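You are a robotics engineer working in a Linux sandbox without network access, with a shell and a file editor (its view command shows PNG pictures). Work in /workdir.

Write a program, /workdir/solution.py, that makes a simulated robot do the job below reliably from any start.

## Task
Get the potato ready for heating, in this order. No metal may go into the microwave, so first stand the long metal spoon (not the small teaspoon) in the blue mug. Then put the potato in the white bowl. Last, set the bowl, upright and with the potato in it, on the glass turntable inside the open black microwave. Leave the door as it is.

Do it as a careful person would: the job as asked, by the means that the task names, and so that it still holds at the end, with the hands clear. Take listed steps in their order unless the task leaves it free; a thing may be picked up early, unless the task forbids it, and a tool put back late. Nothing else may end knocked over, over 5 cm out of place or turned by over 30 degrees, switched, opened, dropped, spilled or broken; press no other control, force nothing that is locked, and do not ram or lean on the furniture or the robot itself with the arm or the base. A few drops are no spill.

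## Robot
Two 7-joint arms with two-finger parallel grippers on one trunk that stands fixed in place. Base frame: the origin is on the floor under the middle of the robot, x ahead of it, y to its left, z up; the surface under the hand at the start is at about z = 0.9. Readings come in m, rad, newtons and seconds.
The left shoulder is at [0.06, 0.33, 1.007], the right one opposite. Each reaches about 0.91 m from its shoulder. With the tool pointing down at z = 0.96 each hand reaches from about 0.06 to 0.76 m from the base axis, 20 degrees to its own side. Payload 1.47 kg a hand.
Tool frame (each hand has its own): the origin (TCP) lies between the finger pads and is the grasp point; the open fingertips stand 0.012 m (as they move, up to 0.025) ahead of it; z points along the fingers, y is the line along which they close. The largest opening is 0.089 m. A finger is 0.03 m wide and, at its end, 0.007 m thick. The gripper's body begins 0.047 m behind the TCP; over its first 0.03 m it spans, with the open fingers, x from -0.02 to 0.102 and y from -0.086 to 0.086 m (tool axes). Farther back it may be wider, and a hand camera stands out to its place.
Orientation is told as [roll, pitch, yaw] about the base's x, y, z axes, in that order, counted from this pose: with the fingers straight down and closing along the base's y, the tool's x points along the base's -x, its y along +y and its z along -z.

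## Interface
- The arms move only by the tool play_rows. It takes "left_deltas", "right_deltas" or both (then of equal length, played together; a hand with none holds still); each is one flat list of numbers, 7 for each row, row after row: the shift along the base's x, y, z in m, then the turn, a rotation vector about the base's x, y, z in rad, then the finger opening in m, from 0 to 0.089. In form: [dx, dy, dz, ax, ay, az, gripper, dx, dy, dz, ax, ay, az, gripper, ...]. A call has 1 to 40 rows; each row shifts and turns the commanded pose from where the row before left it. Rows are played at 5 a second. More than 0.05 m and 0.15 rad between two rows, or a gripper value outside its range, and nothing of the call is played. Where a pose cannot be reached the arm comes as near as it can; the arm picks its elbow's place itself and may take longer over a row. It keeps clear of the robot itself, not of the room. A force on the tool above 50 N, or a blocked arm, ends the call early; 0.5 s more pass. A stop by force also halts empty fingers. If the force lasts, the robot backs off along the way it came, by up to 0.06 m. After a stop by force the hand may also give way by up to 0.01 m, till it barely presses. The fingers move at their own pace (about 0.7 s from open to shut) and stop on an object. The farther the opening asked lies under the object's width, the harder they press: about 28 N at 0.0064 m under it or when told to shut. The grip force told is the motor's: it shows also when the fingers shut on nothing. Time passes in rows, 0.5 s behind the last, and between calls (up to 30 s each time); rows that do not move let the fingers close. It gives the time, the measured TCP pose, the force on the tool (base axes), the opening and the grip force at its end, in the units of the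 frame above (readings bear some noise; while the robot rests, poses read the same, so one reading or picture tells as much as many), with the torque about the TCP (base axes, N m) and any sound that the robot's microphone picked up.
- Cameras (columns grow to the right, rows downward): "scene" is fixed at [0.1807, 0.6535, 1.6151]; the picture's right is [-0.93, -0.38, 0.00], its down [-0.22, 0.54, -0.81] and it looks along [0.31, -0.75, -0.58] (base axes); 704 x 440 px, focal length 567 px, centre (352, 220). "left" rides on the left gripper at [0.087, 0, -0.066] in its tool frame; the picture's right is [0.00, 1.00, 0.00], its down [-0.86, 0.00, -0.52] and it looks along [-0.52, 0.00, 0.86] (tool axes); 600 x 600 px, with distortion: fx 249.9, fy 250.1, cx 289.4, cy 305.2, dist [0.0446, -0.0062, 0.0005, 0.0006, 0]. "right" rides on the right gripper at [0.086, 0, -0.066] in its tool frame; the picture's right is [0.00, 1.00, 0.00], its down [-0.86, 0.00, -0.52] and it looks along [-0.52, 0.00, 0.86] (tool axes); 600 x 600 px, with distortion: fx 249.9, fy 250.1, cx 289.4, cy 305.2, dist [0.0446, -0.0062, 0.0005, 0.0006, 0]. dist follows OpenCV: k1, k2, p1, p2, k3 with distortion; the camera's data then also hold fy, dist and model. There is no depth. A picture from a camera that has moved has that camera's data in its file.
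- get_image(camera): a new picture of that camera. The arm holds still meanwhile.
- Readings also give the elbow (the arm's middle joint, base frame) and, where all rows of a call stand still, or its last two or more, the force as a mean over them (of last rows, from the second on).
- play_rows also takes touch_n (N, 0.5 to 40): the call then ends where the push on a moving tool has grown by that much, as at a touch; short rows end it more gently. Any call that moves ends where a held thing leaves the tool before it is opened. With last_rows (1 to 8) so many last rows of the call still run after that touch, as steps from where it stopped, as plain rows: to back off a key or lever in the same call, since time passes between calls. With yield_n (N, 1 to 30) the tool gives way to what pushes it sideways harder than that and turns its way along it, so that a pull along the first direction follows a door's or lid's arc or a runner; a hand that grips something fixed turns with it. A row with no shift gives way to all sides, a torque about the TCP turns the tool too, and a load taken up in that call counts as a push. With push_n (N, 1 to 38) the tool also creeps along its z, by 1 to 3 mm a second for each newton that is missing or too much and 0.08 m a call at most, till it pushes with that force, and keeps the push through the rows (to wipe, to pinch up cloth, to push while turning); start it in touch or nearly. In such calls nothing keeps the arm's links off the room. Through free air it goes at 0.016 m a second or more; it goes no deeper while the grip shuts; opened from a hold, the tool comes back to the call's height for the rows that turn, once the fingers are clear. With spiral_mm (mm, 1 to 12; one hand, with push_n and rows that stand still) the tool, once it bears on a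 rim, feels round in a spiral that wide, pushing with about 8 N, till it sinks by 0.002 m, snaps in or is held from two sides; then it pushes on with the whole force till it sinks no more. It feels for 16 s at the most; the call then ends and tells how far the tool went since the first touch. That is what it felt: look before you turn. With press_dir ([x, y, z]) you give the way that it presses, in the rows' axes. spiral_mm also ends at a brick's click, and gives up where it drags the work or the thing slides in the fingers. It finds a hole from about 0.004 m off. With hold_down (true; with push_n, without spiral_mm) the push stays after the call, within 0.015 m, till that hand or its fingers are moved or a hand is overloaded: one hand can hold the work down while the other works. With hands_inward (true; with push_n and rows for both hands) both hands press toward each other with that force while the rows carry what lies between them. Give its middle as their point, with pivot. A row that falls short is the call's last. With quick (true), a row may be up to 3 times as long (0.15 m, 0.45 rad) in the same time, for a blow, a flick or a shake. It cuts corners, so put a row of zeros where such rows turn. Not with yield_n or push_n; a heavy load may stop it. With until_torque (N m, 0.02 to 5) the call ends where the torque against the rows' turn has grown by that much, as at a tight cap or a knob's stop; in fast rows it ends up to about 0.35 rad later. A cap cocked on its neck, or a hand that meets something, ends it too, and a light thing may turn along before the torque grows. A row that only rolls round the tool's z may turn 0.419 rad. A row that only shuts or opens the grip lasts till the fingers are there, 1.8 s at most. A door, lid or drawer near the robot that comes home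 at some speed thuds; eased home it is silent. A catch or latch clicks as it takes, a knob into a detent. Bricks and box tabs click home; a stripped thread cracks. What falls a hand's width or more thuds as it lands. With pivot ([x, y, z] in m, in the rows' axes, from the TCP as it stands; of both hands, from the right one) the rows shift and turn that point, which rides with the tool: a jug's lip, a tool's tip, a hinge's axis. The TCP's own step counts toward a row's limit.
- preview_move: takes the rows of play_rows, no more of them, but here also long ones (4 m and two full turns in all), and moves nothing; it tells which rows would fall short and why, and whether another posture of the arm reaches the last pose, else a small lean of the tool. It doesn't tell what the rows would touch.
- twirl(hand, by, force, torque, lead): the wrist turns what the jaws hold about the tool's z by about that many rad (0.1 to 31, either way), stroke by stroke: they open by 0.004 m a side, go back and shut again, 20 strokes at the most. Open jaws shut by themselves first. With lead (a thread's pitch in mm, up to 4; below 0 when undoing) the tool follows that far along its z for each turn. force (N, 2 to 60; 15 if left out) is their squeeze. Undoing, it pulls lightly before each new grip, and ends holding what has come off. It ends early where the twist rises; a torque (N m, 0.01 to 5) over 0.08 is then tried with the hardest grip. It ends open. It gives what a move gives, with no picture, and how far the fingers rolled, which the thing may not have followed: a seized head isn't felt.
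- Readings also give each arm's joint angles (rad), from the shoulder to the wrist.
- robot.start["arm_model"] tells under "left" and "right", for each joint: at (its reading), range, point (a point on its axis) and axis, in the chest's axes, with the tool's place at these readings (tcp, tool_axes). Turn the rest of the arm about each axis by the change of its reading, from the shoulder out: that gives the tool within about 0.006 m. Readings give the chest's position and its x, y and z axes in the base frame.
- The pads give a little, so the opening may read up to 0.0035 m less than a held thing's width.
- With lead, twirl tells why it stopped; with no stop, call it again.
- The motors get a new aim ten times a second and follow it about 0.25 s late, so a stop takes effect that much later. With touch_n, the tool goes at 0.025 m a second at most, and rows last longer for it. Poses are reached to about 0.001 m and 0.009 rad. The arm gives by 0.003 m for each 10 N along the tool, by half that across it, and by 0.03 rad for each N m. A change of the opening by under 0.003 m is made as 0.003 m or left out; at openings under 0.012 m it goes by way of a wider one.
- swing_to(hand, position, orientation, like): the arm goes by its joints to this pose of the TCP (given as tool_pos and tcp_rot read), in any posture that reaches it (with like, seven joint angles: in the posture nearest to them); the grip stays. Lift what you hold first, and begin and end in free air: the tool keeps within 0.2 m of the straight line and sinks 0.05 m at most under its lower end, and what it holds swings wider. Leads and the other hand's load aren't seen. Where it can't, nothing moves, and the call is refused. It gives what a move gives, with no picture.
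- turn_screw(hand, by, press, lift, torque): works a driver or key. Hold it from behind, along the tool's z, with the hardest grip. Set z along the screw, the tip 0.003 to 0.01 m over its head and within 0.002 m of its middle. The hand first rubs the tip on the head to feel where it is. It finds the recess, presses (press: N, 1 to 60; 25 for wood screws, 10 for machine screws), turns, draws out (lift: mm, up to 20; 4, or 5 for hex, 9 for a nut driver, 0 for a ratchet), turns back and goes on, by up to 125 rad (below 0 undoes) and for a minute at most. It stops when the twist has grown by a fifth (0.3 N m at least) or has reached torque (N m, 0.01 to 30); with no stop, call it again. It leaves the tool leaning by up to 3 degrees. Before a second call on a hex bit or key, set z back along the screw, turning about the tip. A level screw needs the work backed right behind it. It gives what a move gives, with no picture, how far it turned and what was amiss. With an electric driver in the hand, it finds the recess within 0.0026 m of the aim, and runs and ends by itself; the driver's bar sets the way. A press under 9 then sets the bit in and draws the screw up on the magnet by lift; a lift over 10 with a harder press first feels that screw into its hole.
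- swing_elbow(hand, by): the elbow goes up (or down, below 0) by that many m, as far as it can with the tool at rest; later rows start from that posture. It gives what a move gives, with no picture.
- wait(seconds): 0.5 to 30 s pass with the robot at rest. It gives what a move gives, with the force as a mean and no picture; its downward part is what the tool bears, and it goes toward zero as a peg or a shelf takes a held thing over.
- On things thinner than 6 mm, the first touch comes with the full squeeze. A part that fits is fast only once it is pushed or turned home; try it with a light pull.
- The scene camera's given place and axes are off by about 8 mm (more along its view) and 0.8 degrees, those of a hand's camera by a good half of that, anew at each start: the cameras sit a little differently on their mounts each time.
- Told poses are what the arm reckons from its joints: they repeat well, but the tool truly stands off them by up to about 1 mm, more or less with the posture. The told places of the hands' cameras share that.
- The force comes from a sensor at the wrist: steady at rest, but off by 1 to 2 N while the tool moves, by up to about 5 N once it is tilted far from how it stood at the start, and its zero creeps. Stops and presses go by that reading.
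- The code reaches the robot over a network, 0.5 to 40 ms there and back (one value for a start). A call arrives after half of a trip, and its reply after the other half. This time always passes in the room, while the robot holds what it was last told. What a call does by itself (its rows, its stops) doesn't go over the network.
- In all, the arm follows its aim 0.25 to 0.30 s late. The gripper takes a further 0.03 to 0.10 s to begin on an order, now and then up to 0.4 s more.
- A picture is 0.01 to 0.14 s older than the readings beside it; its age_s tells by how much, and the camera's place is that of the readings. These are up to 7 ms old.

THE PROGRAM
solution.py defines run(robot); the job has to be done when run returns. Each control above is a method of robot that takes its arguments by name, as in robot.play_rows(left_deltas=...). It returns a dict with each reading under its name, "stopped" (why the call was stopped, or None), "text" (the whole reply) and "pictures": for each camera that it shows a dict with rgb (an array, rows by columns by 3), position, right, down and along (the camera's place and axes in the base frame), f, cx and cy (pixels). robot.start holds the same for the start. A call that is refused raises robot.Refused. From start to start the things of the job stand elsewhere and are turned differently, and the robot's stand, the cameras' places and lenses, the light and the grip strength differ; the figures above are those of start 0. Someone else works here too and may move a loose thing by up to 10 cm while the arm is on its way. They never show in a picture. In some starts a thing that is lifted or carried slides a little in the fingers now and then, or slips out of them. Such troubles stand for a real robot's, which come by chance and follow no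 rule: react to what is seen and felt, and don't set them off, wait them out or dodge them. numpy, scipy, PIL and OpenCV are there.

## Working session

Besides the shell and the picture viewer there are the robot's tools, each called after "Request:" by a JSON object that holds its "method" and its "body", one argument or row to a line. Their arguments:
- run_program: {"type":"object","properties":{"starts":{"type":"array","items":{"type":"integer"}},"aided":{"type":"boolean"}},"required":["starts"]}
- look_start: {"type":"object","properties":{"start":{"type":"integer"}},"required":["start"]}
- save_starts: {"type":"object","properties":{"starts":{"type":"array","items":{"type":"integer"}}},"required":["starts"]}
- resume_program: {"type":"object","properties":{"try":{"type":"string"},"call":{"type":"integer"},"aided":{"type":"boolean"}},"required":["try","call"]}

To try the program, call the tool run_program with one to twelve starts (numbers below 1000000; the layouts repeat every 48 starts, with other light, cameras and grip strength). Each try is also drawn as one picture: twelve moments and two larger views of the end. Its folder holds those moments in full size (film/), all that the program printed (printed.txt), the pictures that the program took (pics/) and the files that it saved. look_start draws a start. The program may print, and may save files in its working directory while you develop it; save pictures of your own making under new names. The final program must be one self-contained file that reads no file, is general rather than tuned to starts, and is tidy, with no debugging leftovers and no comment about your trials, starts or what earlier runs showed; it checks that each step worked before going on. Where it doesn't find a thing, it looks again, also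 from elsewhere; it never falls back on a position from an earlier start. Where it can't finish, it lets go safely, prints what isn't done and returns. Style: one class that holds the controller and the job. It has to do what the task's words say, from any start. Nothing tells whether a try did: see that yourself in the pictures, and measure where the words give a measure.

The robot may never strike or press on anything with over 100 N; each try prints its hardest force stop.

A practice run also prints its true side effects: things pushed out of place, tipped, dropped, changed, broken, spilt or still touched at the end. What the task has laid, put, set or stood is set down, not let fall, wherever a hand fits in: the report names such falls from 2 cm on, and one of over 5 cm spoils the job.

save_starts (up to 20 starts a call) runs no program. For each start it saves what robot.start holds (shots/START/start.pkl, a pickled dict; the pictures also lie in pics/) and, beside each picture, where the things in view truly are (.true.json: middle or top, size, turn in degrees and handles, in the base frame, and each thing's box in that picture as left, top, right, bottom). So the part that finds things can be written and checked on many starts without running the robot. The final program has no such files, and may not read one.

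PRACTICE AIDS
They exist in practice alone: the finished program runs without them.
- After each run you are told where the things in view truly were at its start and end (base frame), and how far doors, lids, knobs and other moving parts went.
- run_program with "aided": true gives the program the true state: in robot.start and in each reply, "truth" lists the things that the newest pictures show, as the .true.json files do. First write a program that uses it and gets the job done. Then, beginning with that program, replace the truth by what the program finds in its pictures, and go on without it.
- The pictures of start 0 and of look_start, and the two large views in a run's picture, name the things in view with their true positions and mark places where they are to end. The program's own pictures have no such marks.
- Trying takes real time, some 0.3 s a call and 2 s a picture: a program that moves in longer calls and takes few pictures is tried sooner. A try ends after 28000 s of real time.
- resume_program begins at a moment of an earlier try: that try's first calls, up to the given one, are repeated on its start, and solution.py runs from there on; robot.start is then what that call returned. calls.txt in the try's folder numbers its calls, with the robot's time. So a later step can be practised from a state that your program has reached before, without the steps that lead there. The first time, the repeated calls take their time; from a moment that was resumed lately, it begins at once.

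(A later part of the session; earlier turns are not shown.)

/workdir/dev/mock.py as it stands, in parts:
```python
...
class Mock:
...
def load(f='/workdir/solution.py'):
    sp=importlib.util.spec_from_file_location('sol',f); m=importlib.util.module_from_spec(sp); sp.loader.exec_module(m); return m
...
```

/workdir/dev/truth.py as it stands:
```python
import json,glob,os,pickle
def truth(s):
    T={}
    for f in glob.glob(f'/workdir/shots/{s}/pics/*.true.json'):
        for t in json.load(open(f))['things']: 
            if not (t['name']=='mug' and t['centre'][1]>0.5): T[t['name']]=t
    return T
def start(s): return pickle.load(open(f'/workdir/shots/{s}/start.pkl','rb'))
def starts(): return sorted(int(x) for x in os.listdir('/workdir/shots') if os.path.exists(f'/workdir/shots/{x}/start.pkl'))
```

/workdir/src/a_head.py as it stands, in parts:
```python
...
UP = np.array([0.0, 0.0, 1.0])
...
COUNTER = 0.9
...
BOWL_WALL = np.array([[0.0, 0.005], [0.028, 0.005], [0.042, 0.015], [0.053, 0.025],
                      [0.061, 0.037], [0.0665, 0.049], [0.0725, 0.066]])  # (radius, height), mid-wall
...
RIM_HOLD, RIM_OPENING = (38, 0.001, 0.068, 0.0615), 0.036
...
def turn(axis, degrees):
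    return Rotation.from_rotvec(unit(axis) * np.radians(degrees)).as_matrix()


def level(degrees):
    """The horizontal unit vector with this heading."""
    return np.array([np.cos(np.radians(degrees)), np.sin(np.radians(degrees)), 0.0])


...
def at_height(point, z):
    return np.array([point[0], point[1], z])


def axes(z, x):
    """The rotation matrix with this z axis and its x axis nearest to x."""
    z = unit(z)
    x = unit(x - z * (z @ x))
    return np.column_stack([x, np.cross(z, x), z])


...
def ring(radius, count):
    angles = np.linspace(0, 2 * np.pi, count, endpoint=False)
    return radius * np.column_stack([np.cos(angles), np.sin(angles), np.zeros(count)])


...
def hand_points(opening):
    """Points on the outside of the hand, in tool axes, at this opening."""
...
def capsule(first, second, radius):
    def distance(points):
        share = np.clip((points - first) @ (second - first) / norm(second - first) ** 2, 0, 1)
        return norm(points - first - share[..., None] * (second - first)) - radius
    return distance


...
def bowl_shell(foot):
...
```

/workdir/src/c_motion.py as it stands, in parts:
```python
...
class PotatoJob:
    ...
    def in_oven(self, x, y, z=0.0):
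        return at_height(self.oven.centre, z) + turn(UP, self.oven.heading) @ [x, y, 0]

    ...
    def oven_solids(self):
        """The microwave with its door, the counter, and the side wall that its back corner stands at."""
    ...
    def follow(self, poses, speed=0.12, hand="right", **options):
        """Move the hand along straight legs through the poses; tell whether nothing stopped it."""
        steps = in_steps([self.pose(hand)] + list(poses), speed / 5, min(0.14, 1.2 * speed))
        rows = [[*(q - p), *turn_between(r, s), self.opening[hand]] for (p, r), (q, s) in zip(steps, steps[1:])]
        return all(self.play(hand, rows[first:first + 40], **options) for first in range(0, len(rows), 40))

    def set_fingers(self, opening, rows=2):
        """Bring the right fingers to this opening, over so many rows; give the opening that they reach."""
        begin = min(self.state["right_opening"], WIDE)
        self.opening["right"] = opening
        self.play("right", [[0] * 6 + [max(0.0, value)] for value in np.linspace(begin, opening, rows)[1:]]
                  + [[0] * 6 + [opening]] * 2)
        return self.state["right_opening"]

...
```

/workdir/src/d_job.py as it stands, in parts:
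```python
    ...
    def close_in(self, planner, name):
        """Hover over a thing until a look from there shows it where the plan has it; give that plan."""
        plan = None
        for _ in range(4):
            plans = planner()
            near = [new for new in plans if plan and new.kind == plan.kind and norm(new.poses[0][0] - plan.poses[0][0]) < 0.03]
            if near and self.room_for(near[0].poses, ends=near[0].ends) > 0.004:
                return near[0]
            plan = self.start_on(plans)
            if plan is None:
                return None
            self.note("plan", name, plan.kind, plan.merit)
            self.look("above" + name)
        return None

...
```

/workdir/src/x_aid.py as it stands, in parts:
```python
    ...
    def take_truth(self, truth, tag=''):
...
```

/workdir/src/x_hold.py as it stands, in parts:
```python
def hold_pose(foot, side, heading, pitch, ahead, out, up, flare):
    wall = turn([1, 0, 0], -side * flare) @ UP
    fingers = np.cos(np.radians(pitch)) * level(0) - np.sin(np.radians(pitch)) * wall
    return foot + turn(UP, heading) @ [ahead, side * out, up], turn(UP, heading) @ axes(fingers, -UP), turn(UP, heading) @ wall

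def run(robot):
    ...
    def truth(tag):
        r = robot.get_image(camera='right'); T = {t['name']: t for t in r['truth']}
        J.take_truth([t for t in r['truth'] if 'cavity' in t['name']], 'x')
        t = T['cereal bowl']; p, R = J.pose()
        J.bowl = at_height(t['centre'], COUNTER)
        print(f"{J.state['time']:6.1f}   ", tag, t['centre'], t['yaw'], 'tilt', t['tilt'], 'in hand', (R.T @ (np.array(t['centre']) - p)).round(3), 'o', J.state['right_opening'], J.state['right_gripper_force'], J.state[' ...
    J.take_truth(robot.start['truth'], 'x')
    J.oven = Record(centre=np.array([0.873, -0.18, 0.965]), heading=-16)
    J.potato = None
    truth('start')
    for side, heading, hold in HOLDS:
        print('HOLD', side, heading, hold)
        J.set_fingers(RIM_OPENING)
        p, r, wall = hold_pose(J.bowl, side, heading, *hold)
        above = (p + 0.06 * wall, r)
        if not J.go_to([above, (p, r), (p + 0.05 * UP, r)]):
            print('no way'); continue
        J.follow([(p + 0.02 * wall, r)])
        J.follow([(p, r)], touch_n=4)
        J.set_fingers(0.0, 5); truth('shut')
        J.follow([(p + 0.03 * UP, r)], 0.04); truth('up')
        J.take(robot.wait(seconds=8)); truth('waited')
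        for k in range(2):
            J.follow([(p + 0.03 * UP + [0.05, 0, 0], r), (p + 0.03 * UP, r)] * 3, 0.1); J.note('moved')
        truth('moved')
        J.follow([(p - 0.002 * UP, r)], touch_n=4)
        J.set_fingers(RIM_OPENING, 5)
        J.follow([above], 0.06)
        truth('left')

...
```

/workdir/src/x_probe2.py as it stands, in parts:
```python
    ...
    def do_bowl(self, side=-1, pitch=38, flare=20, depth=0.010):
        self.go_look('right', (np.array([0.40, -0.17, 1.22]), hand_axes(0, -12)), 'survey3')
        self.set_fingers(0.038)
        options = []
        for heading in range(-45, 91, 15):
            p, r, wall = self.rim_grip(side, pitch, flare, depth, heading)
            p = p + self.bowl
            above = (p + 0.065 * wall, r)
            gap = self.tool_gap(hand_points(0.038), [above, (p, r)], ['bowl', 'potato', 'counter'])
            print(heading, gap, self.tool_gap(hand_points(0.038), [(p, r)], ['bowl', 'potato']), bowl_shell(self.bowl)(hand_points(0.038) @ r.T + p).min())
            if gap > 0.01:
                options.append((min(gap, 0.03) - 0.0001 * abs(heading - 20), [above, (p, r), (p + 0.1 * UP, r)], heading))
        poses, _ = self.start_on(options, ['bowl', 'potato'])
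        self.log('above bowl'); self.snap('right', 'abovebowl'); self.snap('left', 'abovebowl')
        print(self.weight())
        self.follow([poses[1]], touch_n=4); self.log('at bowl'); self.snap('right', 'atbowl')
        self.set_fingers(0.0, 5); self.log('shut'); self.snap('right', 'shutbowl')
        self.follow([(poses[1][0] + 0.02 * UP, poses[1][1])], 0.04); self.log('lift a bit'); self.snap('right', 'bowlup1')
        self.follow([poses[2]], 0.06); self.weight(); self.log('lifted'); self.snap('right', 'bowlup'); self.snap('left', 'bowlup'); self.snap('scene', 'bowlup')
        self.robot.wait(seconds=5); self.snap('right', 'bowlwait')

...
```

```bash
cd /workdir/runs; cut -c1-260 012_start17/printed.txt | sed 's/the force on the tool changed by as much as was asked.*\[\] |/TOUCH/; s/ q=.*//' | head -50
```

```text
dict_keys(['stopped', 'text', 'time', 'left_tool_pos', 'left_tcp_rot', 'left_force', 'left_moment', 'left_opening', 'left_gripper_force', 'left_joint angles', 'left_elbow', 'right_tool_pos', 'right_tcp_rot', 'right_force', 'right_moment', 'right_opening', 'rig
 126.8    truth x spoon ([0.297, 0.096, 0.983], -74.0, 55) [0.9, 1.065] in hand [ 0.11   0.224 -0.084] 0.036
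 126.8    truth x mug ([0.312, 0.088, 0.947], 71.0, 0) [0.9, 0.995] in hand [ 0.132  0.213 -0.052] 0.036
 126.8    truth x potato ([0.48, -0.019, 0.934], -151.0, 0) [0.908, 0.961] in hand [0.064 0.067 0.066] 0.036
 126.8    truth x cereal bowl ([0.48, -0.02, 0.934], -90.0, 0) [0.9, 0.968] in hand [0.064 0.066 0.066] 0.036
 126.8    start [0.48, -0.02, 0.934] -90.0 tilt 0 in hand [0.064 0.066 0.066] o 0.036 0.1 [0.0, -0.3, -0.3] [0.04, -0.08, 0.04]
HOLD -1 0 (38, 0.001, 0.068, 0.0615, 19)
 131.5 STOP stopped in row 1 (right hand): TOUCH p=[0.4804, -0.0875, 0.9623] F=[-0.2, -0.5, 0.3] M=[0.06, -0.03, 0.07] o=0.036
 133.9    shut [0.48, -0.02, 0.934] -90.0 tilt 0 in hand [0.014 0.066 0.029] o 0.016 24.3 [0.1, -0.7, 0.3] [0.1, 0.0, 0.03]
 135.3    up [0.478, -0.021, 0.961] -89.0 tilt 1 in hand [0.016 0.066 0.029] o 0.016 23.4 [0.0, -0.4, -4.9] [-0.3, -0.06, 0.05]
 143.9    waited [0.478, -0.021, 0.96] -88.0 tilt 2 in hand [0.016 0.066 0.03 ] o 0.0156 23.1 [0.0, -0.4, -4.8] [-0.29, -0.06, 0.05]
 148.1 moved | p=[0.481, -0.0879, 0.9917] F=[0.0, -0.2, -5.5] M=[-0.34, -0.06, 0.03] o=0.0156
 152.3 moved | p=[0.4813, -0.0879, 0.9917] F=[0.1, -0.5, -4.8] M=[-0.24, -0.14, 0.07] o=0.0109
 152.3    moved [0.46, -0.028, 0.942] -74.0 tilt 16 in hand [0.044 0.063 0.024] o 0.0109 22.2 [0.1, -0.5, -4.8] [-0.24, -0.14, 0.07]
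 153.3 STOP stopped in row 1 (right hand): TOUCH p=[0.4811, -0.0885, 0.9899] F=[-0.2, -0.4, -4.0] M=[-0.25, -0.12, 0.03] o=0.0105
 156.9    left [0.461, -0.032, 0.934] -75.0 tilt 0 in hand [0.069 0.078 0.049] o 0.0354 0.1 [0.1, -0.1, 0.0] [0.02, -0.04, 0.01]
HOLD -1 0 (38, 0.001, 0.068, 0.0635, 26)
 163.8    shut [0.454, -0.032, 0.934] -69.0 tilt 0 in hand [0.018 0.067 0.029] o 0.016 25.9 [0.1, -1.6, 2.9] [0.33, 0.02, 0.1]
 165.2    up [0.451, -0.035, 0.955] -67.0 tilt 7 in hand [0.025 0.066 0.03 ] o 0.0156 25.8 [0.4, -0.1, -4.8] [-0.3, -0.07, 0.04]
 173.8    waited [0.45, -0.036, 0.953] -67.0 tilt 8 in hand [0.027 0.065 0.031] o 0.0156 26.2 [0.3, -0.3, -4.8] [-0.29, -0.08, 0.05]
 175.3 STOP stopped in row 6 (right hand): the held thing left the tool; the commanded pose is now the measured one [] | p=[0.4772, -0.0984, 0.994] F=[0.1, -0.3, 0.2] M=[0.02, -0.03, 0.05] o=0.0
 175.3 moved | p=[0.4772, -0.0984, 0.994] F=[0.1, -0.3, 0.2] M=[0.02, -0.03, 0.05] o=0.0
 179.3 moved | p=[0.4619, -0.0999, 0.9939] F=[-0.2, -0.4, -0.1] M=[0.04, -0.07, 0.04] o=0.0
 179.3    moved [0.481, -0.042, 0.934] -53.0 tilt 0 in hand [0.029 0.048 0.064] o 0.0 20.0 [-0.2, -0.4, -0.1] [0.04, -0.07, 0.04]
 181.0 STOP stopped in row 2 (right hand): TOUCH p=[0.4626, -0.0997, 0.9759] F=[0.4, 0.3, 0.3] M=[0.06, -0.05, 0.07] o=0.0
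 184.9    left [0.476, -0.06, 0.934] -48.0 tilt 0 in hand [0.049 0.059 0.074] o 0.0357 0.0 [0.0, -0.2, -0.1] [0.03, -0.06, 0.03]
HOLD -1 0 (55, 0.0, 0.066, 0.055, 26)
 217.6 STOP stopped in row 1 (right hand): TOUCH p=[0.4759, -0.1334, 0.9697] F=[0.0, -0.5, 0.4] M=[0.05, -0.01, 0.05] o=0.0357
 220.1    shut [0.453, -0.067, 0.934] -26.0 tilt 0 in hand [0.014 0.068 0.038] o 0.0112 26.2 [0.8, -0.5, 0.4] [0.14, 0.04, 0.0]
 221.3    up [0.449, -0.063, 0.938] -21.0 tilt 7 in hand [0.023 0.068 0.04 ] o 0.0109 26.1 [0.7, 0.3, -2.8] [-0.01, -0.12, -0.03]
 229.8    waited [0.448, -0.063, 0.938] -21.0 tilt 7 in hand [0.024 0.068 0.04 ] o 0.0109 25.4 [0.4, 0.2, -2.5] [0.01, -0.1, -0.01]
 234.0 moved | p=[0.4759, -0.1259, 0.9859] F=[1.3, -0.8, 0.0] M=[0.04, -0.04, -0.04] o=0.0099
 238.2 moved | p=[0.4762, -0.1266, 0.9842] F=[1.7, -0.5, -0.7] M=[0.04, -0.04, -0.05] o=0.0095
 238.2    moved [0.446, -0.065, 0.938] -18.0 tilt 6 in hand [0.026 0.068 0.039] o 0.0095 22.9 [1.7, -0.5, -0.7] [0.04, -0.04, -0.05]
 239.5 STOP stopped in row 2 (right hand): TOUCH p=[0.4763, -0.1252, 0.9775] F=[0.5, -0.9, 0.4] M=[0.16, 0.09, 0.05] o=0.0095
 243.1    left [0.445, -0.064, 0.934] -17.0 tilt 0 in hand [0.035 0.091 0.07 ] o 0.0357 0.0 [0.1, -0.4, 0.2] [0.05, 0.0, 0.05]
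HOLD -1 0 (38, 0.001, 0.07, 0.069, 24)
 250.6    shut [0.431, -0.066, 0.934] -6.0 tilt 0 in hand [0.028 0.069 0.025] o 0.0105 18.9 [1.3, -2.0, 2.5] [0.39, -0.05, -0.02]
 252.0    up [0.429, -0.07, 0.951] -4.0 tilt 9 in hand [0.036 0.067 0.029] o 0.0099 18.1 [-0.1, -1.3, -4.4] [-0.22, -0.07, 0.14]
 260.5    waited [0.429, -0.07, 0.95] -4.0 tilt 9 in hand [0.036 0.067 0.029] o 0.0099 18.6 [-0.1, -0.5, -4.6] [-0.27, -0.11, 0.06]
 265.5 moved | p=[0.4454, -0.133, 0.9993] F=[-0.2, -0.5, -5.1] M=[-0.28, -0.16, 0.04] o=0.0099
 269.7 moved | p=[0.4464, -0.1341, 0.9985] F=[-0.2, -0.3, -4.7] M=[-0.29, -0.12, 0.03] o=0.0099
 269.7    moved [0.43, -0.069, 0.952] -5.0 tilt 8 in hand [0.036 0.067 0.029] o 0.0099 17.9 [-0.2, -0.3, -4.7] [-0.29, -0.12, 0.03]
 271.5 STOP stopped in row 2 (right hand): TOUCH p=[0.446, -0.1337, 0.9833] F=[-0.8, -1.0, -1.7] M=[-0.06, -0.01, 0.08] o=0.0095
 275.8    left [0.431, -0.069, 0.934] -5.0 tilt 0 in hand [0.067 0.089 0.061] o 0.036 0.1 [0.1, -0.3, 0.2] [0.03, -0.01, 0.04]
```

```bash
cd /workdir/dev; cat > t8.py <<'E'
from mock import *
m=load(); np.set_printoptions(precision=3,suppress=True,linewidth=200); UP=m.UP
J=m.PotatoJob(Mock(0)); J.take_truth(J.robot.T,'survey'); J.spoon=J.bowl=J.mug=J.potato=None
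S=J.oven_solids(); S={k:S[k] for k in('oven floor','oven roof','oven left','oven right','door','panel','counter')}
def dense(o):
    H=m.hand_points(o); 
    return np.vstack([H]+[m.ring(0.045,14)-z*UP for z in (0.22,0.24,0.26)])
for flare in (22,28):
 for pitch in (45,50,55,60,70,80,90,110):
  row=[]
  for side,ent in [(1,e) for e in (30,45,60,75,90)]+[(-1,e) for e in (45,60)]:
    H=dense(0.026)
    best=None
    for dx in np.arange(-0.13,0.0,0.003):
        p,r,w=m.hold_pose(J.in_oven(dx,0,0.965+0.012),side,-16+side*ent,pitch,0,0.066,0.054,flare)
        X=H@r.T+p
        g={k:s(X).min() for k,s in S.items()}
        if min(g.values())<0.002: break
        best=dx
    row.append(f"{best*1000 if best else 0:5.0f}{min(g,key=g.get)[-4:]}")
  print('R',flare,pitch,*row)
E
python3 t8.py | grep ^R
```

```text
R 22 45   -64roof   -58roof   -58roof   -67roof   -91roof   -58roof   -58roof
R 22 50   -76roof   -70roof   -70roof   -73roof   -94roof   -70roof   -70roof
R 22 55   -85roof   -76roof   -73roof   -76roof   -91roof   -76roof   -73roof
R 22 60   -91roof   -82roof   -79roof   -79roof   -91roof   -82roof   -79roof
R 22 70  -115roof   -97roof   -91roof   -88roof   -91roof   -97roof   -91roof
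R 22 80  -130roof  -112roof   -97roof   -94roof   -94roof  -112roof   -97roof
R 22 90     0door  -121roof  -109roof   -97roof   -91roof  -121roof  -109roof
R 22 110     0roof     0door     0door  -106roof   -91roof     0roof  -127roof
R 28 45   -55roof   -49roof   -52roof   -58roof   -79roof   -49roof   -52roof
R 28 50   -64roof   -55roof   -55roof   -61roof   -79roof   -55roof   -55roof
R 28 55   -79roof   -67roof   -64roof   -67roof   -76roof   -67roof   -64roof
R 28 60   -88roof   -73roof   -67roof   -70roof   -79roof   -73roof   -67roof
R 28 70  -106roof   -85roof   -76roof   -73roof   -79roof   -85roof   -76roof
R 28 80  -121roof  -103roof   -88roof   -82roof   -82roof  -103roof   -88roof
R 28 90     0door  -112roof   -97roof   -88roof   -82roof  -112roof   -97roof
R 28 110     0roof     0door  -115roof   -91roof   -79roof     0roof  -115roof
```

```bash
cd /workdir/src; python3 - <<'E'
s=open('x_hold.py').read()
s=s.replace("        J.bowl = at_height(t['centre'], COUNTER)\n","        J.bowl = at_height(t['centre'], COUNTER)\n        if 'potato' in T: J.yaw = (T['potato']['yaw'] + 90) % 180 - 90\n")
s=s.replace("        print('HOLD', side, heading, hold)\n        J.set_fingers(RIM_OPENING)","        heading = J.yaw + heading; print('HOLD', side, heading, hold)\n        J.set_fingers(0.026)")
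s=s.replace("J.follow([(p + 0.02 * wall, r)])","J.follow([(p + 0.04 * wall, r)])").replace("J.set_fingers(RIM_OPENING, 5)","J.set_fingers(0.026, 5)")
s=s.replace("p + 0.03 * UP","p + 0.04 * UP").replace("range(2)","range(4)").replace("seconds=8","seconds=5").replace("J.follow([(p - 0.002 * UP, r)], touch_n=4)","J.follow([(p - 0.002 * UP, r)], touch_n=6)")
s=s[:s.index("HOLDS = ")]+"HOLDS = [(-1, -10, (90, 0, 0.066, 0.054, 25)), (-1, -10, (70, 0, 0.066, 0.054, 25)), (-1, -10, (55, 0, 0.066, 0.054, 25)), (-1, -10, (90, 0, 0.064, 0.048, 28)), (-1, -10, (70, 0, 0.066, 0.054, 32))]\n"
open('x_hold.py','w').write(s)
E
cat a_head.py c_motion.py d_job.py x_aid.py x_hold.py > ../solution.py
cat > ../dev/pr.sh <<'E'
cut -c1-${2:-260} /workdir/runs/$1*/printed.txt | sed 's/the force on the tool changed by as much as was asked.*\[\] |/TOUCH/; s/ q=.*//'
E
```

```text
(no output)
```

Request:
{"method": "resume_program", "body": {
  "try": "011_start17",
  "call": 85,
  "aided": true
}}

```text
start 17: the program ran to its end; ended at 334 s after 112 calls; force stops 0; side effects: white bowl tipped; picture: runs/013_start17/film.png
truly, at the start (base frame, m): spoon middle [0.475, 0.036, 0.959], turned -81.0 degrees; mug middle [0.312, 0.088, 0.947], turned 71.0 degrees; potato middle [0.311, -0.15, 0.926], turned 152.0 degrees; cereal bowl middle [0.48, -0.02, 0.934], turned -90.0 degrees; microwave cavity top [0.873, -0.18, 0.965], turned -106.0 degrees; microwave door middle [0.611, 0.112, 1.042], turned to 100.0 degrees (shut 0.0, open 100.0); thaw by time key middle [0.652, -0.343, 1.101], slid to -0.0 (shut 0.0, open 0.001); popcorn key middle [0.654, -0.339, 1.081], slid to -0.0 (shut 0.0, open 0.001); thaw by weight key middle [0.644, -0.374, 1.101], slid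 to -0.0 (shut 0.0, open 0.001); mixed vegetables key middle [0.654, -0.339, 1.065], slid to -0.0 (shut 0.0, open 0.001); ten min key middle [0.654, -0.338, 1.046], slid to -0.0 (shut 0.0, open 0.001); one min key middle [0.648, -0.359, 1.046], slid to -0.0 (shut 0.0, open 0.001); ten sec key middle [0.642, -0.379, 1.046], slid to -0.0 (shut 0.0, open 0.001); cook power key middle [0.648, -0.359, 1.031], slid to -0.0 (shut 0.0, open 0.001); weight down key middle [0.652, -0.343, 1.012], slid to -0.0 (shut 0.0, open 0.001); weight up key middle [0.644, -0.374, 1.012], slid to -0.0 (shut 0.0, open 0.001)
truly, at the end (base frame, m): spoon middle [0.282, 0.108, 0.982], turned -86.0 degrees; mug middle [0.293, 0.097, 0.947], turned 62.0 degrees; potato middle [0.371, 0.041, 0.945], turned -121.0 degrees; cereal bowl middle [0.365, 0.044, 0.948], turned -49.0 degrees; microwave cavity top [0.873, -0.18, 0.965], turned -106.0 degrees; microwave door middle [0.611, 0.112, 1.042], turned to 100.0 degrees (shut 0.0, open 100.0); stop key middle [0.654, -0.339, 0.976], slid to -0.0 (shut 0.0, open 0.001); ten min key middle [0.654, -0.338, 1.046], slid to -0.0 (shut 0.0, open 0.001); weight down key middle [0.652, -0.343, 1.012], slid to -0.0 (shut 0.0, open 0.001); countdown key middle [0.652, -0.343, 0.997], slid to -0.0 (shut 0.0, open 0.001); cook power key middle [0.648, -0.359, 1.031], slid to -0.0 (shut 0.0, open 0.001); thaw by time key middle [0.652, -0.343, 1.101], slid to -0.0 (shut 0.0, open 0.001); one min key middle [0.648, -0.359, 1.046], slid to -0.0 (shut 0.0, open 0.001); door release button middle [0.652, -0.358, 0.93], slid to -0.0 (shut 0.0, open 0.007); weight up key middle [0.644, -0.374, 1.012], slid to -0.0 (shut 0.0, open 0.001); time of day key middle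 [0.644, -0.374, 0.997], slid to -0.0 (shut 0.0, open 0.001)
truly, parts that move: microwave door turns from 0 (shut) to 100 (open) degrees: 100 at the start, 100 to 100 on the way, 100 at the end; thaw by time key slides from 0 (shut) to 1 (open) mm: -0 at the start, -0 to -0 on the way, -0 at the end; popcorn key slides from 0 (shut) to 1 (open) mm: -0 at the start, -0 to -0 on the way, -0 at the end; thaw by weight key slides from 0 (shut) to 1 (open) mm: -0 at the start, -0 to -0 on the way, -0 at the end; mixed vegetables key slides from 0 (shut) to 1 (open) mm: -0 at the start, -0 to -0 on the way, -0 at the end; ten min key slides from 0 (shut) to 1 (open) mm: -0 at the start, -0 to -0 on the way, -0 at the end; one min key slides from 0 (shut) to 1 (open) mm: -0 at the start, -0 to -0 on the way, -0 at the end; ten sec key slides from 0 (shut) to 1 (open) mm: -0 at the start, -0 to -0 on the way, -0 at the end
 -0.06, -0.04]
 273.6    waited [0.398, 0.027, 0.934] -44.0 tilt 0 in hand [-0.047  0.001  0.089] o 0.0 20.0 [2.7, -1.6, 4.3] [0.04, -0.08, -0.04]
 277.8 moved | p=[0.4663, -0.017, 0.9869] F=[3.0, -0.6, 2.8] M=[0.04, -0.03, -0.04] o=0.0 q=[0.195, 0.326, 0.321, 1.611, 0.33, 1.463, 1.014]
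 282.0 moved | p=[0.4654, -0.0163, 0.9874] F=[0.5, -0.1, 1.5] M=[0.05, -0.05, -0.05] o=0.0 q=[0.204, 0.328, 0.314, 1.607, 0.332, 1.468, 1.014]
 286.1 moved | p=[0.4665, -0.0171, 0.9868] F=[0.0, -0.1, 0.3] M=[0.01, -0.01, -0.01] o=0.0 q=[0.209, 0.33, 0.305, 1.604, 0.332, 1.47, 1.011]
 290.3 moved | p=[0.4663, -0.0166, 0.9881] F=[-0.3, -0.5, 0.2] M=[0.06, -0.03, -0.04] o=0.0 q=[0.216, 0.325, 0.298, 1.607, 0.333, 1.466, 1.009]
 290.3    moved [0.389, 0.028, 0.934] -44.0 tilt 0 in hand [-0.054  0.004  0.089] o 0.0 20.3 [-0.3, -0.5, 0.2] [0.06, -0.03, -0.04]
 291.5 STOP stopped in row 1 (right hand): the force on the tool changed by as much as was asked; the commanded pose now l [] | p=[0.4672, -0.0167, 0.9867] F=[1.0, -0.7, 1.0] M=[0.0, -0.01, -0.01] o=0.0 q=[0.216, 0.325, 0.298, 1.611, 0.333, 1.459, 1.005]
 294.9    left [0.388, 0.028, 0.934] -45.0 tilt 0 in hand [-0.074  0.005  0.114] o 0.0255 0.0 [0.3, 0.1, 0.6] [-0.04, 0.03, 0.02]
HOLD -1 53.0 (70, 0, 0.066, 0.054, 32)
 303.5    shut [0.367, 0.043, 0.948] -44.0 tilt 40 in hand [-0.058  0.051  0.046] o 0.0 19.6 [0.1, -0.5, 0.8] [0.03, -0.05, -0.02]
 305.3    up [0.365, 0.044, 0.948] -44.0 tilt 38 in hand [-0.033  0.054  0.083] o 0.0 20.1 [-0.1, -0.2, -0.1] [0.04, -0.02, -0.01]
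 310.9    waited [0.365, 0.044, 0.948] -44.0 tilt 38 in hand [-0.033  0.054  0.083] o 0.0 20.3 [-0.1, -0.2, -0.3] [0.06, -0.01, -0.01]
 315.1 moved | p=[0.4402, -0.0122, 0.994] F=[-0.1, -0.5, 0.4] M=[0.02, -0.02, -0.01] o=0.0 q=[0.175, 0.0, 0.265, 2.079, 0.744, 1.103, 1.332]
 319.2 moved | p=[0.4407, -0.0113, 0.9936] F=[-0.2, -0.3, -0.2] M=[0.06, -0.01, -0.01] o=0.0 q=[0.18, 0.009, 0.264, 2.07, 0.731, 1.107, 1.335]
 323.4 moved | p=[0.4406, -0.0117, 0.9944] F=[0.0, -0.5, 0.3] M=[0.03, -0.01, 0.0] o=0.0 q=[0.182, 0.005, 0.262, 2.07, 0.731, 1.107, 1.335]
 327.6 moved | p=[0.4405, -0.0116, 0.994] F=[-0.1, -0.4, -0.1] M=[0.05, -0.01, -0.01] o=0.0 q=[0.182, 0.002, 0.258, 2.079, 0.744, 1.1, 1.332]
 327.6    moved [0.365, 0.044, 0.948] -44.0 tilt 38 in hand [-0.033  0.055  0.083] o 0.0 20.7 [-0.1, -0.4, -0.1] [0.05, -0.01, -0.01]
 334.2    left [0.365, 0.044, 0.948] -49.0 tilt 40 in hand [-0.048  0.072  0.108] o 0.0255 0.0 [0.1, -0.1, 0.0] [0.01, 0.01, 0.01]
```

```bash
sh /workdir/dev/pr.sh 013 | tail -n +6
```

```text
 126.8    start [0.48, -0.02, 0.934] -90.0 tilt 0 in hand [0.064 0.066 0.066] o 0.036 0.0 [0.0, -0.3, -0.3] [0.04, -0.08, 0.04]
HOLD -1 19.0 (90, 0, 0.066, 0.054, 25)
 151.6 STOP stopped in row 1 (right hand): TOUCH p=[0.5071, -0.0979, 0.9908] F=[-0.3, -0.7, 1.3] M=[0.02, 0.02, 0.02] o=0.0258
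 154.2    shut [0.48, -0.02, 0.934] -91.0 tilt 0 in hand [-0.051 -0.     0.087] o 0.0 14.1 [-0.2, -0.1, 0.1] [0.01, -0.03, 0.0]
 155.4    up [0.477, -0.012, 0.934] -90.0 tilt 0 in hand [-0.043  0.     0.086] o 0.0 14.3 [0.9, -2.0, 1.4] [0.06, 0.0, 0.01]
 161.0    waited [0.476, -0.012, 0.934] -90.0 tilt 0 in hand [-0.043  0.001  0.086] o 0.0 19.8 [0.7, -1.7, 2.4] [0.05, 0.0, 0.01]
 165.2 moved | p=[0.5013, -0.0827, 0.9942] F=[1.5, -0.7, 1.5] M=[0.0, 0.02, 0.03] o=0.0
 169.3 moved | p=[0.5018, -0.0824, 0.9938] F=[1.8, -1.2, 2.0] M=[0.08, 0.02, 0.03] o=0.0
 173.5 moved | p=[0.5008, -0.0823, 0.994] F=[0.8, -1.1, 0.8] M=[0.08, -0.03, 0.0] o=0.0
 177.7 moved | p=[0.5018, -0.0823, 0.9937] F=[1.1, -0.9, 1.7] M=[0.1, 0.0, 0.01] o=0.0
 177.7    moved [0.471, -0.013, 0.934] -79.0 tilt 0 in hand [-0.043  0.006  0.086] o 0.0 14.6 [1.1, -0.9, 1.7] [0.1, 0.0, 0.01]
 178.8 STOP stopped in row 1 (right hand): TOUCH p=[0.5022, -0.0822, 0.9936] F=[0.3, -0.6, 1.5] M=[-0.02, 0.11, 0.06] o=0.0
 182.6    left [0.471, -0.012, 0.934] -84.0 tilt 0 in hand [-0.061  0.006  0.11 ] o 0.0255 0.1 [0.2, -0.5, 0.0] [0.06, 0.03, 0.02]
HOLD -1 22.0 (70, 0, 0.066, 0.054, 25)
 191.1    shut [0.458, 0.006, 0.948] -81.0 tilt 41 in hand [-0.051  0.06   0.034] o 0.0 18.8 [0.2, -0.9, 0.4] [0.1, 0.02, 0.06]
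 192.9    up [0.446, 0.036, 0.934] -78.0 tilt 0 in hand [-0.043  0.082  0.097] o 0.0 19.2 [0.0, -0.2, 0.1] [0.03, -0.01, 0.02]
 198.5    waited [0.446, 0.036, 0.934] -78.0 tilt 0 in hand [-0.043  0.082  0.097] o 0.0 18.7 [0.0, -0.3, 0.0] [0.06, -0.02, 0.02]
 202.7 moved | p=[0.4951, -0.0725, 0.9941] F=[0.2, -0.6, 0.2] M=[0.09, 0.02, 0.06] o=0.0
 206.9 moved | p=[0.4954, -0.0737, 0.9932] F=[0.4, -0.2, 0.2] M=[0.03, 0.04, 0.06] o=0.0
 211.1 moved | p=[0.4961, -0.0732, 0.9948] F=[-0.5, -0.4, -0.3] M=[0.08, -0.07, 0.0] o=0.0
 215.2 moved | p=[0.4956, -0.0726, 0.9933] F=[-0.1, -0.6, 0.3] M=[0.07, -0.01, 0.03] o=0.0
 215.2    moved [0.446, 0.036, 0.934] -78.0 tilt 0 in hand [-0.042  0.082  0.096] o 0.0 19.2 [-0.1, -0.6, 0.3] [0.07, -0.01, 0.03]
 221.4    left [0.446, 0.036, 0.934] -78.0 tilt 0 in hand [-0.052  0.099  0.12 ] o 0.0255 0.1 [-0.1, -0.5, -0.2] [0.09, -0.02, 0.03]
HOLD -1 23.0 (55, 0, 0.066, 0.054, 25)
 226.1 STOP stopped in row 1 (right hand): TOUCH p=[0.4771, -0.0368, 0.9809] F=[0.4, -0.1, -0.1] M=[0.07, -0.01, 0.06] o=0.0255
 228.6    shut [0.431, 0.021, 0.934] -61.0 tilt 0 in hand [0.019 0.071 0.048] o 0.0099 18.5 [-0.4, 1.6, 1.1] [0.21, 0.27, -0.06]
 229.8    up [0.422, 0.024, 0.938] -52.0 tilt 7 in hand [0.029 0.068 0.048] o 0.0068 12.1 [-0.2, 0.9, -0.8] [0.17, 0.13, -0.01]
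 235.3    waited [0.422, 0.023, 0.938] -51.0 tilt 7 in hand [0.03  0.069 0.047] o 0.0068 11.6 [0.2, 0.8, -0.5] [0.15, 0.12, -0.01]
 239.5 moved | p=[0.4719, -0.0244, 0.9947] F=[1.5, 0.0, 0.4] M=[0.18, 0.04, -0.03] o=0.0054
 243.7 moved | p=[0.4717, -0.0249, 0.9939] F=[1.8, -1.0, 0.9] M=[0.23, -0.01, -0.03] o=0.0054
 247.9 moved | p=[0.4714, -0.0251, 0.9941] F=[1.4, -0.5, 0.2] M=[0.2, 0.02, -0.01] o=0.0051
 252.1 moved | p=[0.4719, -0.0245, 0.9937] F=[1.2, -1.2, 0.7] M=[0.15, 0.0, 0.0] o=0.0051
 252.1    moved [0.416, 0.017, 0.937] -45.0 tilt 4 in hand [0.038 0.069 0.043] o 0.0051 9.7 [1.2, -1.2, 0.7] [0.15, 0.0, 0.0]
 253.5 STOP stopped in row 1 (right hand): TOUCH p=[0.4711, -0.0242, 0.9861] F=[-0.2, -1.1, 1.4] M=[0.16, 0.06, 0.07] o=0.0061
 256.4    left [0.413, 0.018, 0.934] -45.0 tilt 0 in hand [0.04  0.095 0.065] o 0.0258 0.0 [-0.1, 0.1, 0.1] [-0.01, -0.03, 0.0]
HOLD -1 57.0 (90, 0, 0.064, 0.048, 28)
 264.5 STOP stopped in row 1 (right hand): TOUCH p=[0.4853, -0.0287, 0.9887] F=[-0.3, -0.4, 0.1] M=[0.04, -0.03, -0.03] o=0.0258
 266.8    shut [0.407, 0.023, 0.934] -45.0 tilt 0 in hand [-0.057  0.     0.092] o 0.0 20.7 [-0.2, -0.1, 0.0] [0.01, -0.02, -0.02]
 268.0    up [0.398, 0.027, 0.934] -43.0 tilt 0 in hand [-0.047  0.001  0.089] o 0.0 20.1 [3.3, -1.4, 4.2] [0.04, -0.06, -0.04]
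 273.6    waited [0.398, 0.027, 0.934] -44.0 tilt 0 in hand [-0.047  0.001  0.089] o 0.0 20.0 [2.7, -1.6, 4.3] [0.04, -0.08, -0.04]
 277.8 moved | p=[0.4663, -0.017, 0.9869] F=[3.0, -0.6, 2.8] M=[0.04, -0.03, -0.04] o=0.0
 282.0 moved | p=[0.4654, -0.0163, 0.9874] F=[0.5, -0.1, 1.5] M=[0.05, -0.05, -0.05] o=0.0
 286.1 moved | p=[0.4665, -0.0171, 0.9868] F=[0.0, -0.1, 0.3] M=[0.01, -0.01, -0.01] o=0.0
 290.3 moved | p=[0.4663, -0.0166, 0.9881] F=[-0.3, -0.5, 0.2] M=[0.06, -0.03, -0.04] o=0.0
 290.3    moved [0.389, 0.028, 0.934] -44.0 tilt 0 in hand [-0.054  0.004  0.089] o 0.0 20.3 [-0.3, -0.5, 0.2] [0.06, -0.03, -0.04]
 291.5 STOP stopped in row 1 (right hand): TOUCH p=[0.4672, -0.0167, 0.9867] F=[1.0, -0.7, 1.0] M=[0.0, -0.01, -0.01] o=0.0
 294.9    left [0.388, 0.028, 0.934] -45.0 tilt 0 in hand [-0.074  0.005  0.114] o 0.0255 0.0 [0.3, 0.1, 0.6] [-0.04, 0.03, 0.02]
HOLD -1 53.0 (70, 0, 0.066, 0.054, 32)
 303.5    shut [0.367, 0.043, 0.948] -44.0 tilt 40 in hand [-0.058  0.051  0.046] o 0.0 19.6 [0.1, -0.5, 0.8] [0.03, -0.05, -0.02]
 305.3    up [0.365, 0.044, 0.948] -44.0 tilt 38 in hand [-0.033  0.054  0.083] o 0.0 20.1 [-0.1, -0.2, -0.1] [0.04, -0.02, -0.01]
 310.9    waited [0.365, 0.044, 0.948] -44.0 tilt 38 in hand [-0.033  0.054  0.083] o 0.0 20.3 [-0.1, -0.2, -0.3] [0.06, -0.01, -0.01]
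 315.1 moved | p=[0.4402, -0.0122, 0.994] F=[-0.1, -0.5, 0.4] M=[0.02, -0.02, -0.01] o=0.0
 319.2 moved | p=[0.4407, -0.0113, 0.9936] F=[-0.2, -0.3, -0.2] M=[0.06, -0.01, -0.01] o=0.0
 323.4 moved | p=[0.4406, -0.0117, 0.9944] F=[0.0, -0.5, 0.3] M=[0.03, -0.01, 0.0] o=0.0
 327.6 moved | p=[0.4405, -0.0116, 0.994] F=[-0.1, -0.4, -0.1] M=[0.05, -0.01, -0.01] o=0.0
 327.6    moved [0.365, 0.044, 0.948] -44.0 tilt 38 in hand [-0.033  0.055  0.083] o 0.0 20.7 [-0.1, -0.4, -0.1] [0.05, -0.01, -0.01]
 334.2    left [0.365, 0.044, 0.948] -49.0 tilt 40 in hand [-0.048  0.072  0.108] o 0.0255 0.0 [0.1, -0.1, 0.0] [0.01, 0.01, 0.01]
```

```bash
cd /workdir/src; python3 - <<'E'
s=open('x_hold.py').read()
s=s.replace("turn(UP, heading) @ axes(fingers, -UP), turn","turn(UP, heading) @ axes(fingers, -np.sin(np.radians(pitch)) * level(0) - np.cos(np.radians(pitch)) * wall), turn")
open('x_hold.py','w').write(s)
E
cat a_head.py c_motion.py d_job.py x_aid.py x_hold.py > ../solution.py; cd ../dev; sed -i 's/for pitch in (45,50,55,60,70,80,90,110)/for pitch in (30,38,45,50,55,60,70,80,90,110)/' t8.py; python3 t8.py | grep ^R
```

```text
R 22 30    -1roof    -1roof    -7roof   -67anel  -124anel    -1roof   -49door
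R 22 38   -34roof   -37roof   -49roof   -70roof  -112anel   -37roof   -43roof
R 22 45   -61roof   -52roof   -58roof   -73roof   -97roof   -52roof   -58roof
R 22 50   -76roof   -67roof   -67roof   -76roof   -94roof   -67roof   -67roof
R 22 55   -82roof   -73roof   -73roof   -79roof   -91roof   -73roof   -73roof
R 22 60   -91roof   -79roof   -76roof   -79roof   -94roof   -79roof   -76roof
R 22 70  -109roof   -97roof   -91roof   -88roof   -91roof   -97roof   -91roof
R 22 80  -127roof  -109roof  -100roof   -94roof   -94roof  -109roof  -100roof
R 22 90     0roof  -124roof  -109roof   -97roof   -94roof  -124roof  -109roof
R 22 110     0roof     0roof  -127roof  -106roof   -91roof     0roof  -127roof
R 28 30    -1roof    -1roof    -1roof   -55anel  -112anel    -1roof    -7door
R 28 38   -28roof   -28roof   -37roof   -58roof   -97anel   -28roof   -34roof
R 28 45   -55roof   -43roof   -49roof   -61roof   -85roof   -43roof   -49roof
R 28 50   -64roof   -58roof   -58roof   -64roof   -82roof   -58roof   -58roof
R 28 55   -76roof   -64roof   -61roof   -67roof   -79roof   -64roof   -61roof
R 28 60   -85roof   -70roof   -64roof   -70roof   -82roof   -70roof   -64roof
R 28 70  -103roof   -88roof   -79roof   -79roof   -82roof   -88roof   -79roof
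R 28 80  -121roof  -100roof   -88roof   -82roof   -82roof  -100roof   -88roof
R 28 90     0roof  -115roof   -97roof   -88roof   -82roof  -115roof   -97roof
R 28 110     0roof     0door  -115roof   -97roof   -79roof     0roof  -115roof
```

```bash
cd /workdir/dev; cat > t9.py <<'E'
from mock import *
m=load(); np.set_printoptions(precision=3,suppress=True,linewidth=200); UP=m.UP
foot=np.array([0,0,0.9]); shell=m.bowl_shell(foot)
pot=m.capsule(np.array([-.0165,0,.934]),np.array([.0165,0,.934]),0.031)
for flare in (22,28):
 for pitch in (30,38,45,55,70,90):
  for up in (0.062,0.056,0.05):
    out=np.interp(up,m.BOWL_WALL[:,1],m.BOWL_WALL[:,0])-0.001
    p,r,w=m.hold_pose(foot,1,0,pitch,0,out,up,flare)
    H=m.hand_points(0.026); X=H@r.T+p; f=H[:,2]>-0.02
    H2=m.hand_points(0.011); X2=H2@r.T+p
    print('R',flare,pitch,up,round(out,4),'fing',shell(X[f]).min().round(4),'rest',shell(X[~f]).min().round(4),H[~f][shell(X[~f]).argmin()],'shut rest',shell(X2[~f]).min().round(4),'potato',pot(X).min().round(4),'low',X[:,2].min().round(3))
E
python3 t9.py | grep ^R
```

```text
R 22 30 0.062 0.0701 fing 0.0047 rest 0.0027 [ 0.026 -0.022 -0.047] shut rest 0.0027 potato 0.0122 low 0.905
R 22 30 0.056 0.068 fing 0.0045 rest -0.0023 [ 0.026 -0.022 -0.047] shut rest -0.0023 potato 0.0089 low 0.899
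R 22 30 0.05 0.0659 fing 0.0043 rest -0.002 [ 0.026 -0.022 -0.047] shut rest -0.002 potato 0.0052 low 0.893
R 22 38 0.062 0.0701 fing 0.0048 rest 0.0098 [ 0.026 -0.022 -0.047] shut rest 0.0098 potato 0.0112 low 0.918
R 22 38 0.056 0.068 fing 0.0046 rest 0.0036 [ 0.026 -0.022 -0.047] shut rest 0.0036 potato 0.0081 low 0.912
R 22 38 0.05 0.0659 fing 0.0043 rest -0.002 [ 0.026 -0.022 -0.047] shut rest -0.002 potato 0.0046 low 0.906
R 22 45 0.062 0.0701 fing 0.0051 rest 0.0158 [ 0.026 -0.022 -0.047] shut rest 0.0158 potato 0.0106 low 0.928
R 22 45 0.056 0.068 fing 0.0048 rest 0.0096 [ 0.026 -0.022 -0.047] shut rest 0.0096 potato 0.0077 low 0.922
R 22 45 0.05 0.0659 fing 0.0043 rest 0.0035 [ 0.026 -0.022 -0.047] shut rest 0.0035 potato 0.0042 low 0.916
R 22 55 0.062 0.0701 fing 0.0057 rest 0.0238 [ 0.026 -0.022 -0.047] shut rest 0.023 potato 0.0103 low 0.927
R 22 55 0.056 0.068 fing 0.0054 rest 0.0177 [ 0.026 -0.022 -0.047] shut rest 0.0177 potato 0.0074 low 0.921
R 22 55 0.05 0.0659 fing 0.0046 rest 0.0116 [ 0.026 -0.022 -0.047] shut rest 0.0116 potato 0.0039 low 0.915
R 22 70 0.062 0.0701 fing 0.0072 rest 0.0326 [ 0.026  0.    -0.047] shut rest 0.026 potato 0.0107 low 0.928
R 22 70 0.056 0.068 fing 0.0064 rest 0.0266 [ 0.026  0.    -0.047] shut rest 0.0236 potato 0.0077 low 0.922
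R 22 70 0.05 0.0659 fing 0.0052 rest 0.0209 [ 0.026  0.    -0.047] shut rest 0.0209 potato 0.0042 low 0.916
R 22 90 0.062 0.0701 fing 0.009 rest 0.0366 [-0.013 -0.036 -0.022] shut rest 0.0298 potato 0.013 low 0.931
R 22 90 0.056 0.068 fing 0.0077 rest 0.0335 [ 0.     0.    -0.047] shut rest 0.0267 potato 0.0096 low 0.925
R 22 90 0.05 0.0659 fing 0.006 rest 0.0272 [ 0.     0.    -0.047] shut rest 0.0248 potato 0.0057 low 0.919
R 28 30 0.062 0.0701 fing 0.0046 rest 0.0049 [ 0.026 -0.022 -0.047] shut rest 0.0049 potato 0.0115 low 0.906
R 28 30 0.056 0.068 fing 0.0043 rest -0.0013 [ 0.026 -0.022 -0.047] shut rest -0.0013 potato 0.0078 low 0.9
R 28 30 0.05 0.0659 fing 0.0041 rest -0.002 [ 0.026 -0.022 -0.047] shut rest -0.002 potato 0.0049 low 0.894
R 28 38 0.062 0.0701 fing 0.005 rest 0.0118 [ 0.026 -0.022 -0.047] shut rest 0.0118 potato 0.0103 low 0.919
R 28 38 0.056 0.068 fing 0.0048 rest 0.0056 [ 0.026 -0.022 -0.047] shut rest 0.0056 potato 0.0068 low 0.913
R 28 38 0.05 0.0659 fing 0.0045 rest -0.0006 [ 0.026 -0.022 -0.047] shut rest -0.0006 potato 0.0041 low 0.907
R 28 45 0.062 0.0701 fing 0.0056 rest 0.0175 [ 0.026 -0.022 -0.047] shut rest 0.0175 potato 0.0096 low 0.927
R 28 45 0.056 0.068 fing 0.0054 rest 0.0113 [ 0.026 -0.022 -0.047] shut rest 0.0113 potato 0.0062 low 0.921
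R 28 45 0.05 0.0659 fing 0.005 rest 0.0051 [ 0.026 -0.022 -0.047] shut rest 0.0051 potato 0.0036 low 0.915
R 28 55 0.062 0.0701 fing 0.0067 rest 0.0251 [ 0.026  0.    -0.047] shut rest 0.023 potato 0.0092 low 0.927
R 28 55 0.056 0.068 fing 0.0065 rest 0.0191 [ 0.026 -0.022 -0.047] shut rest 0.0191 potato 0.0058 low 0.921
R 28 55 0.05 0.0659 fing 0.0057 rest 0.0129 [ 0.026 -0.022 -0.047] shut rest 0.0129 potato 0.0033 low 0.915
R 28 70 0.062 0.0701 fing 0.0072 rest 0.0327 [ 0.013 -0.036 -0.022] shut rest 0.0259 potato 0.0097 low 0.927
R 28 70 0.056 0.068 fing 0.0073 rest 0.0275 [ 0.026  0.    -0.047] shut rest 0.0228 potato 0.0063 low 0.921
R 28 70 0.05 0.0659 fing 0.0071 rest 0.0221 [ 0.026  0.    -0.047] shut rest 0.0211 potato 0.0037 low 0.915
R 28 90 0.062 0.0701 fing 0.0069 rest 0.0363 [-0.013 -0.036 -0.022] shut rest 0.0296 potato 0.0126 low 0.931
R 28 90 0.056 0.068 fing 0.008 rest 0.033 [-0.013 -0.036 -0.022] shut rest 0.0259 potato 0.0088 low 0.925
R 28 90 0.05 0.0659 fing 0.0074 rest 0.0273 [ 0.     0.    -0.047] shut rest 0.0232 potato 0.0057 low 0.919
```

```bash
cd /workdir/src; python3 - <<'E'
s=open('x_hold.py').read()
s=s[:s.index("HOLDS = ")]+"HOLDS = [(-1, -20, (38, 0, 0.068, 0.057, 25)), (-1, -20, (50, 0, 0.066, 0.052, 26)), (-1, -10, (60, 0, 0.066, 0.051, 28)), (-1, -10, (90, 0, 0.066, 0.05, 28)), (-1, -20, (45, 0, 0.067, 0.053, 32))]\n"
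open('x_hold.py','w').write(s)
E
cat a_head.py c_motion.py d_job.py x_aid.py x_hold.py > ../solution.py
```

```text
(no output)
```

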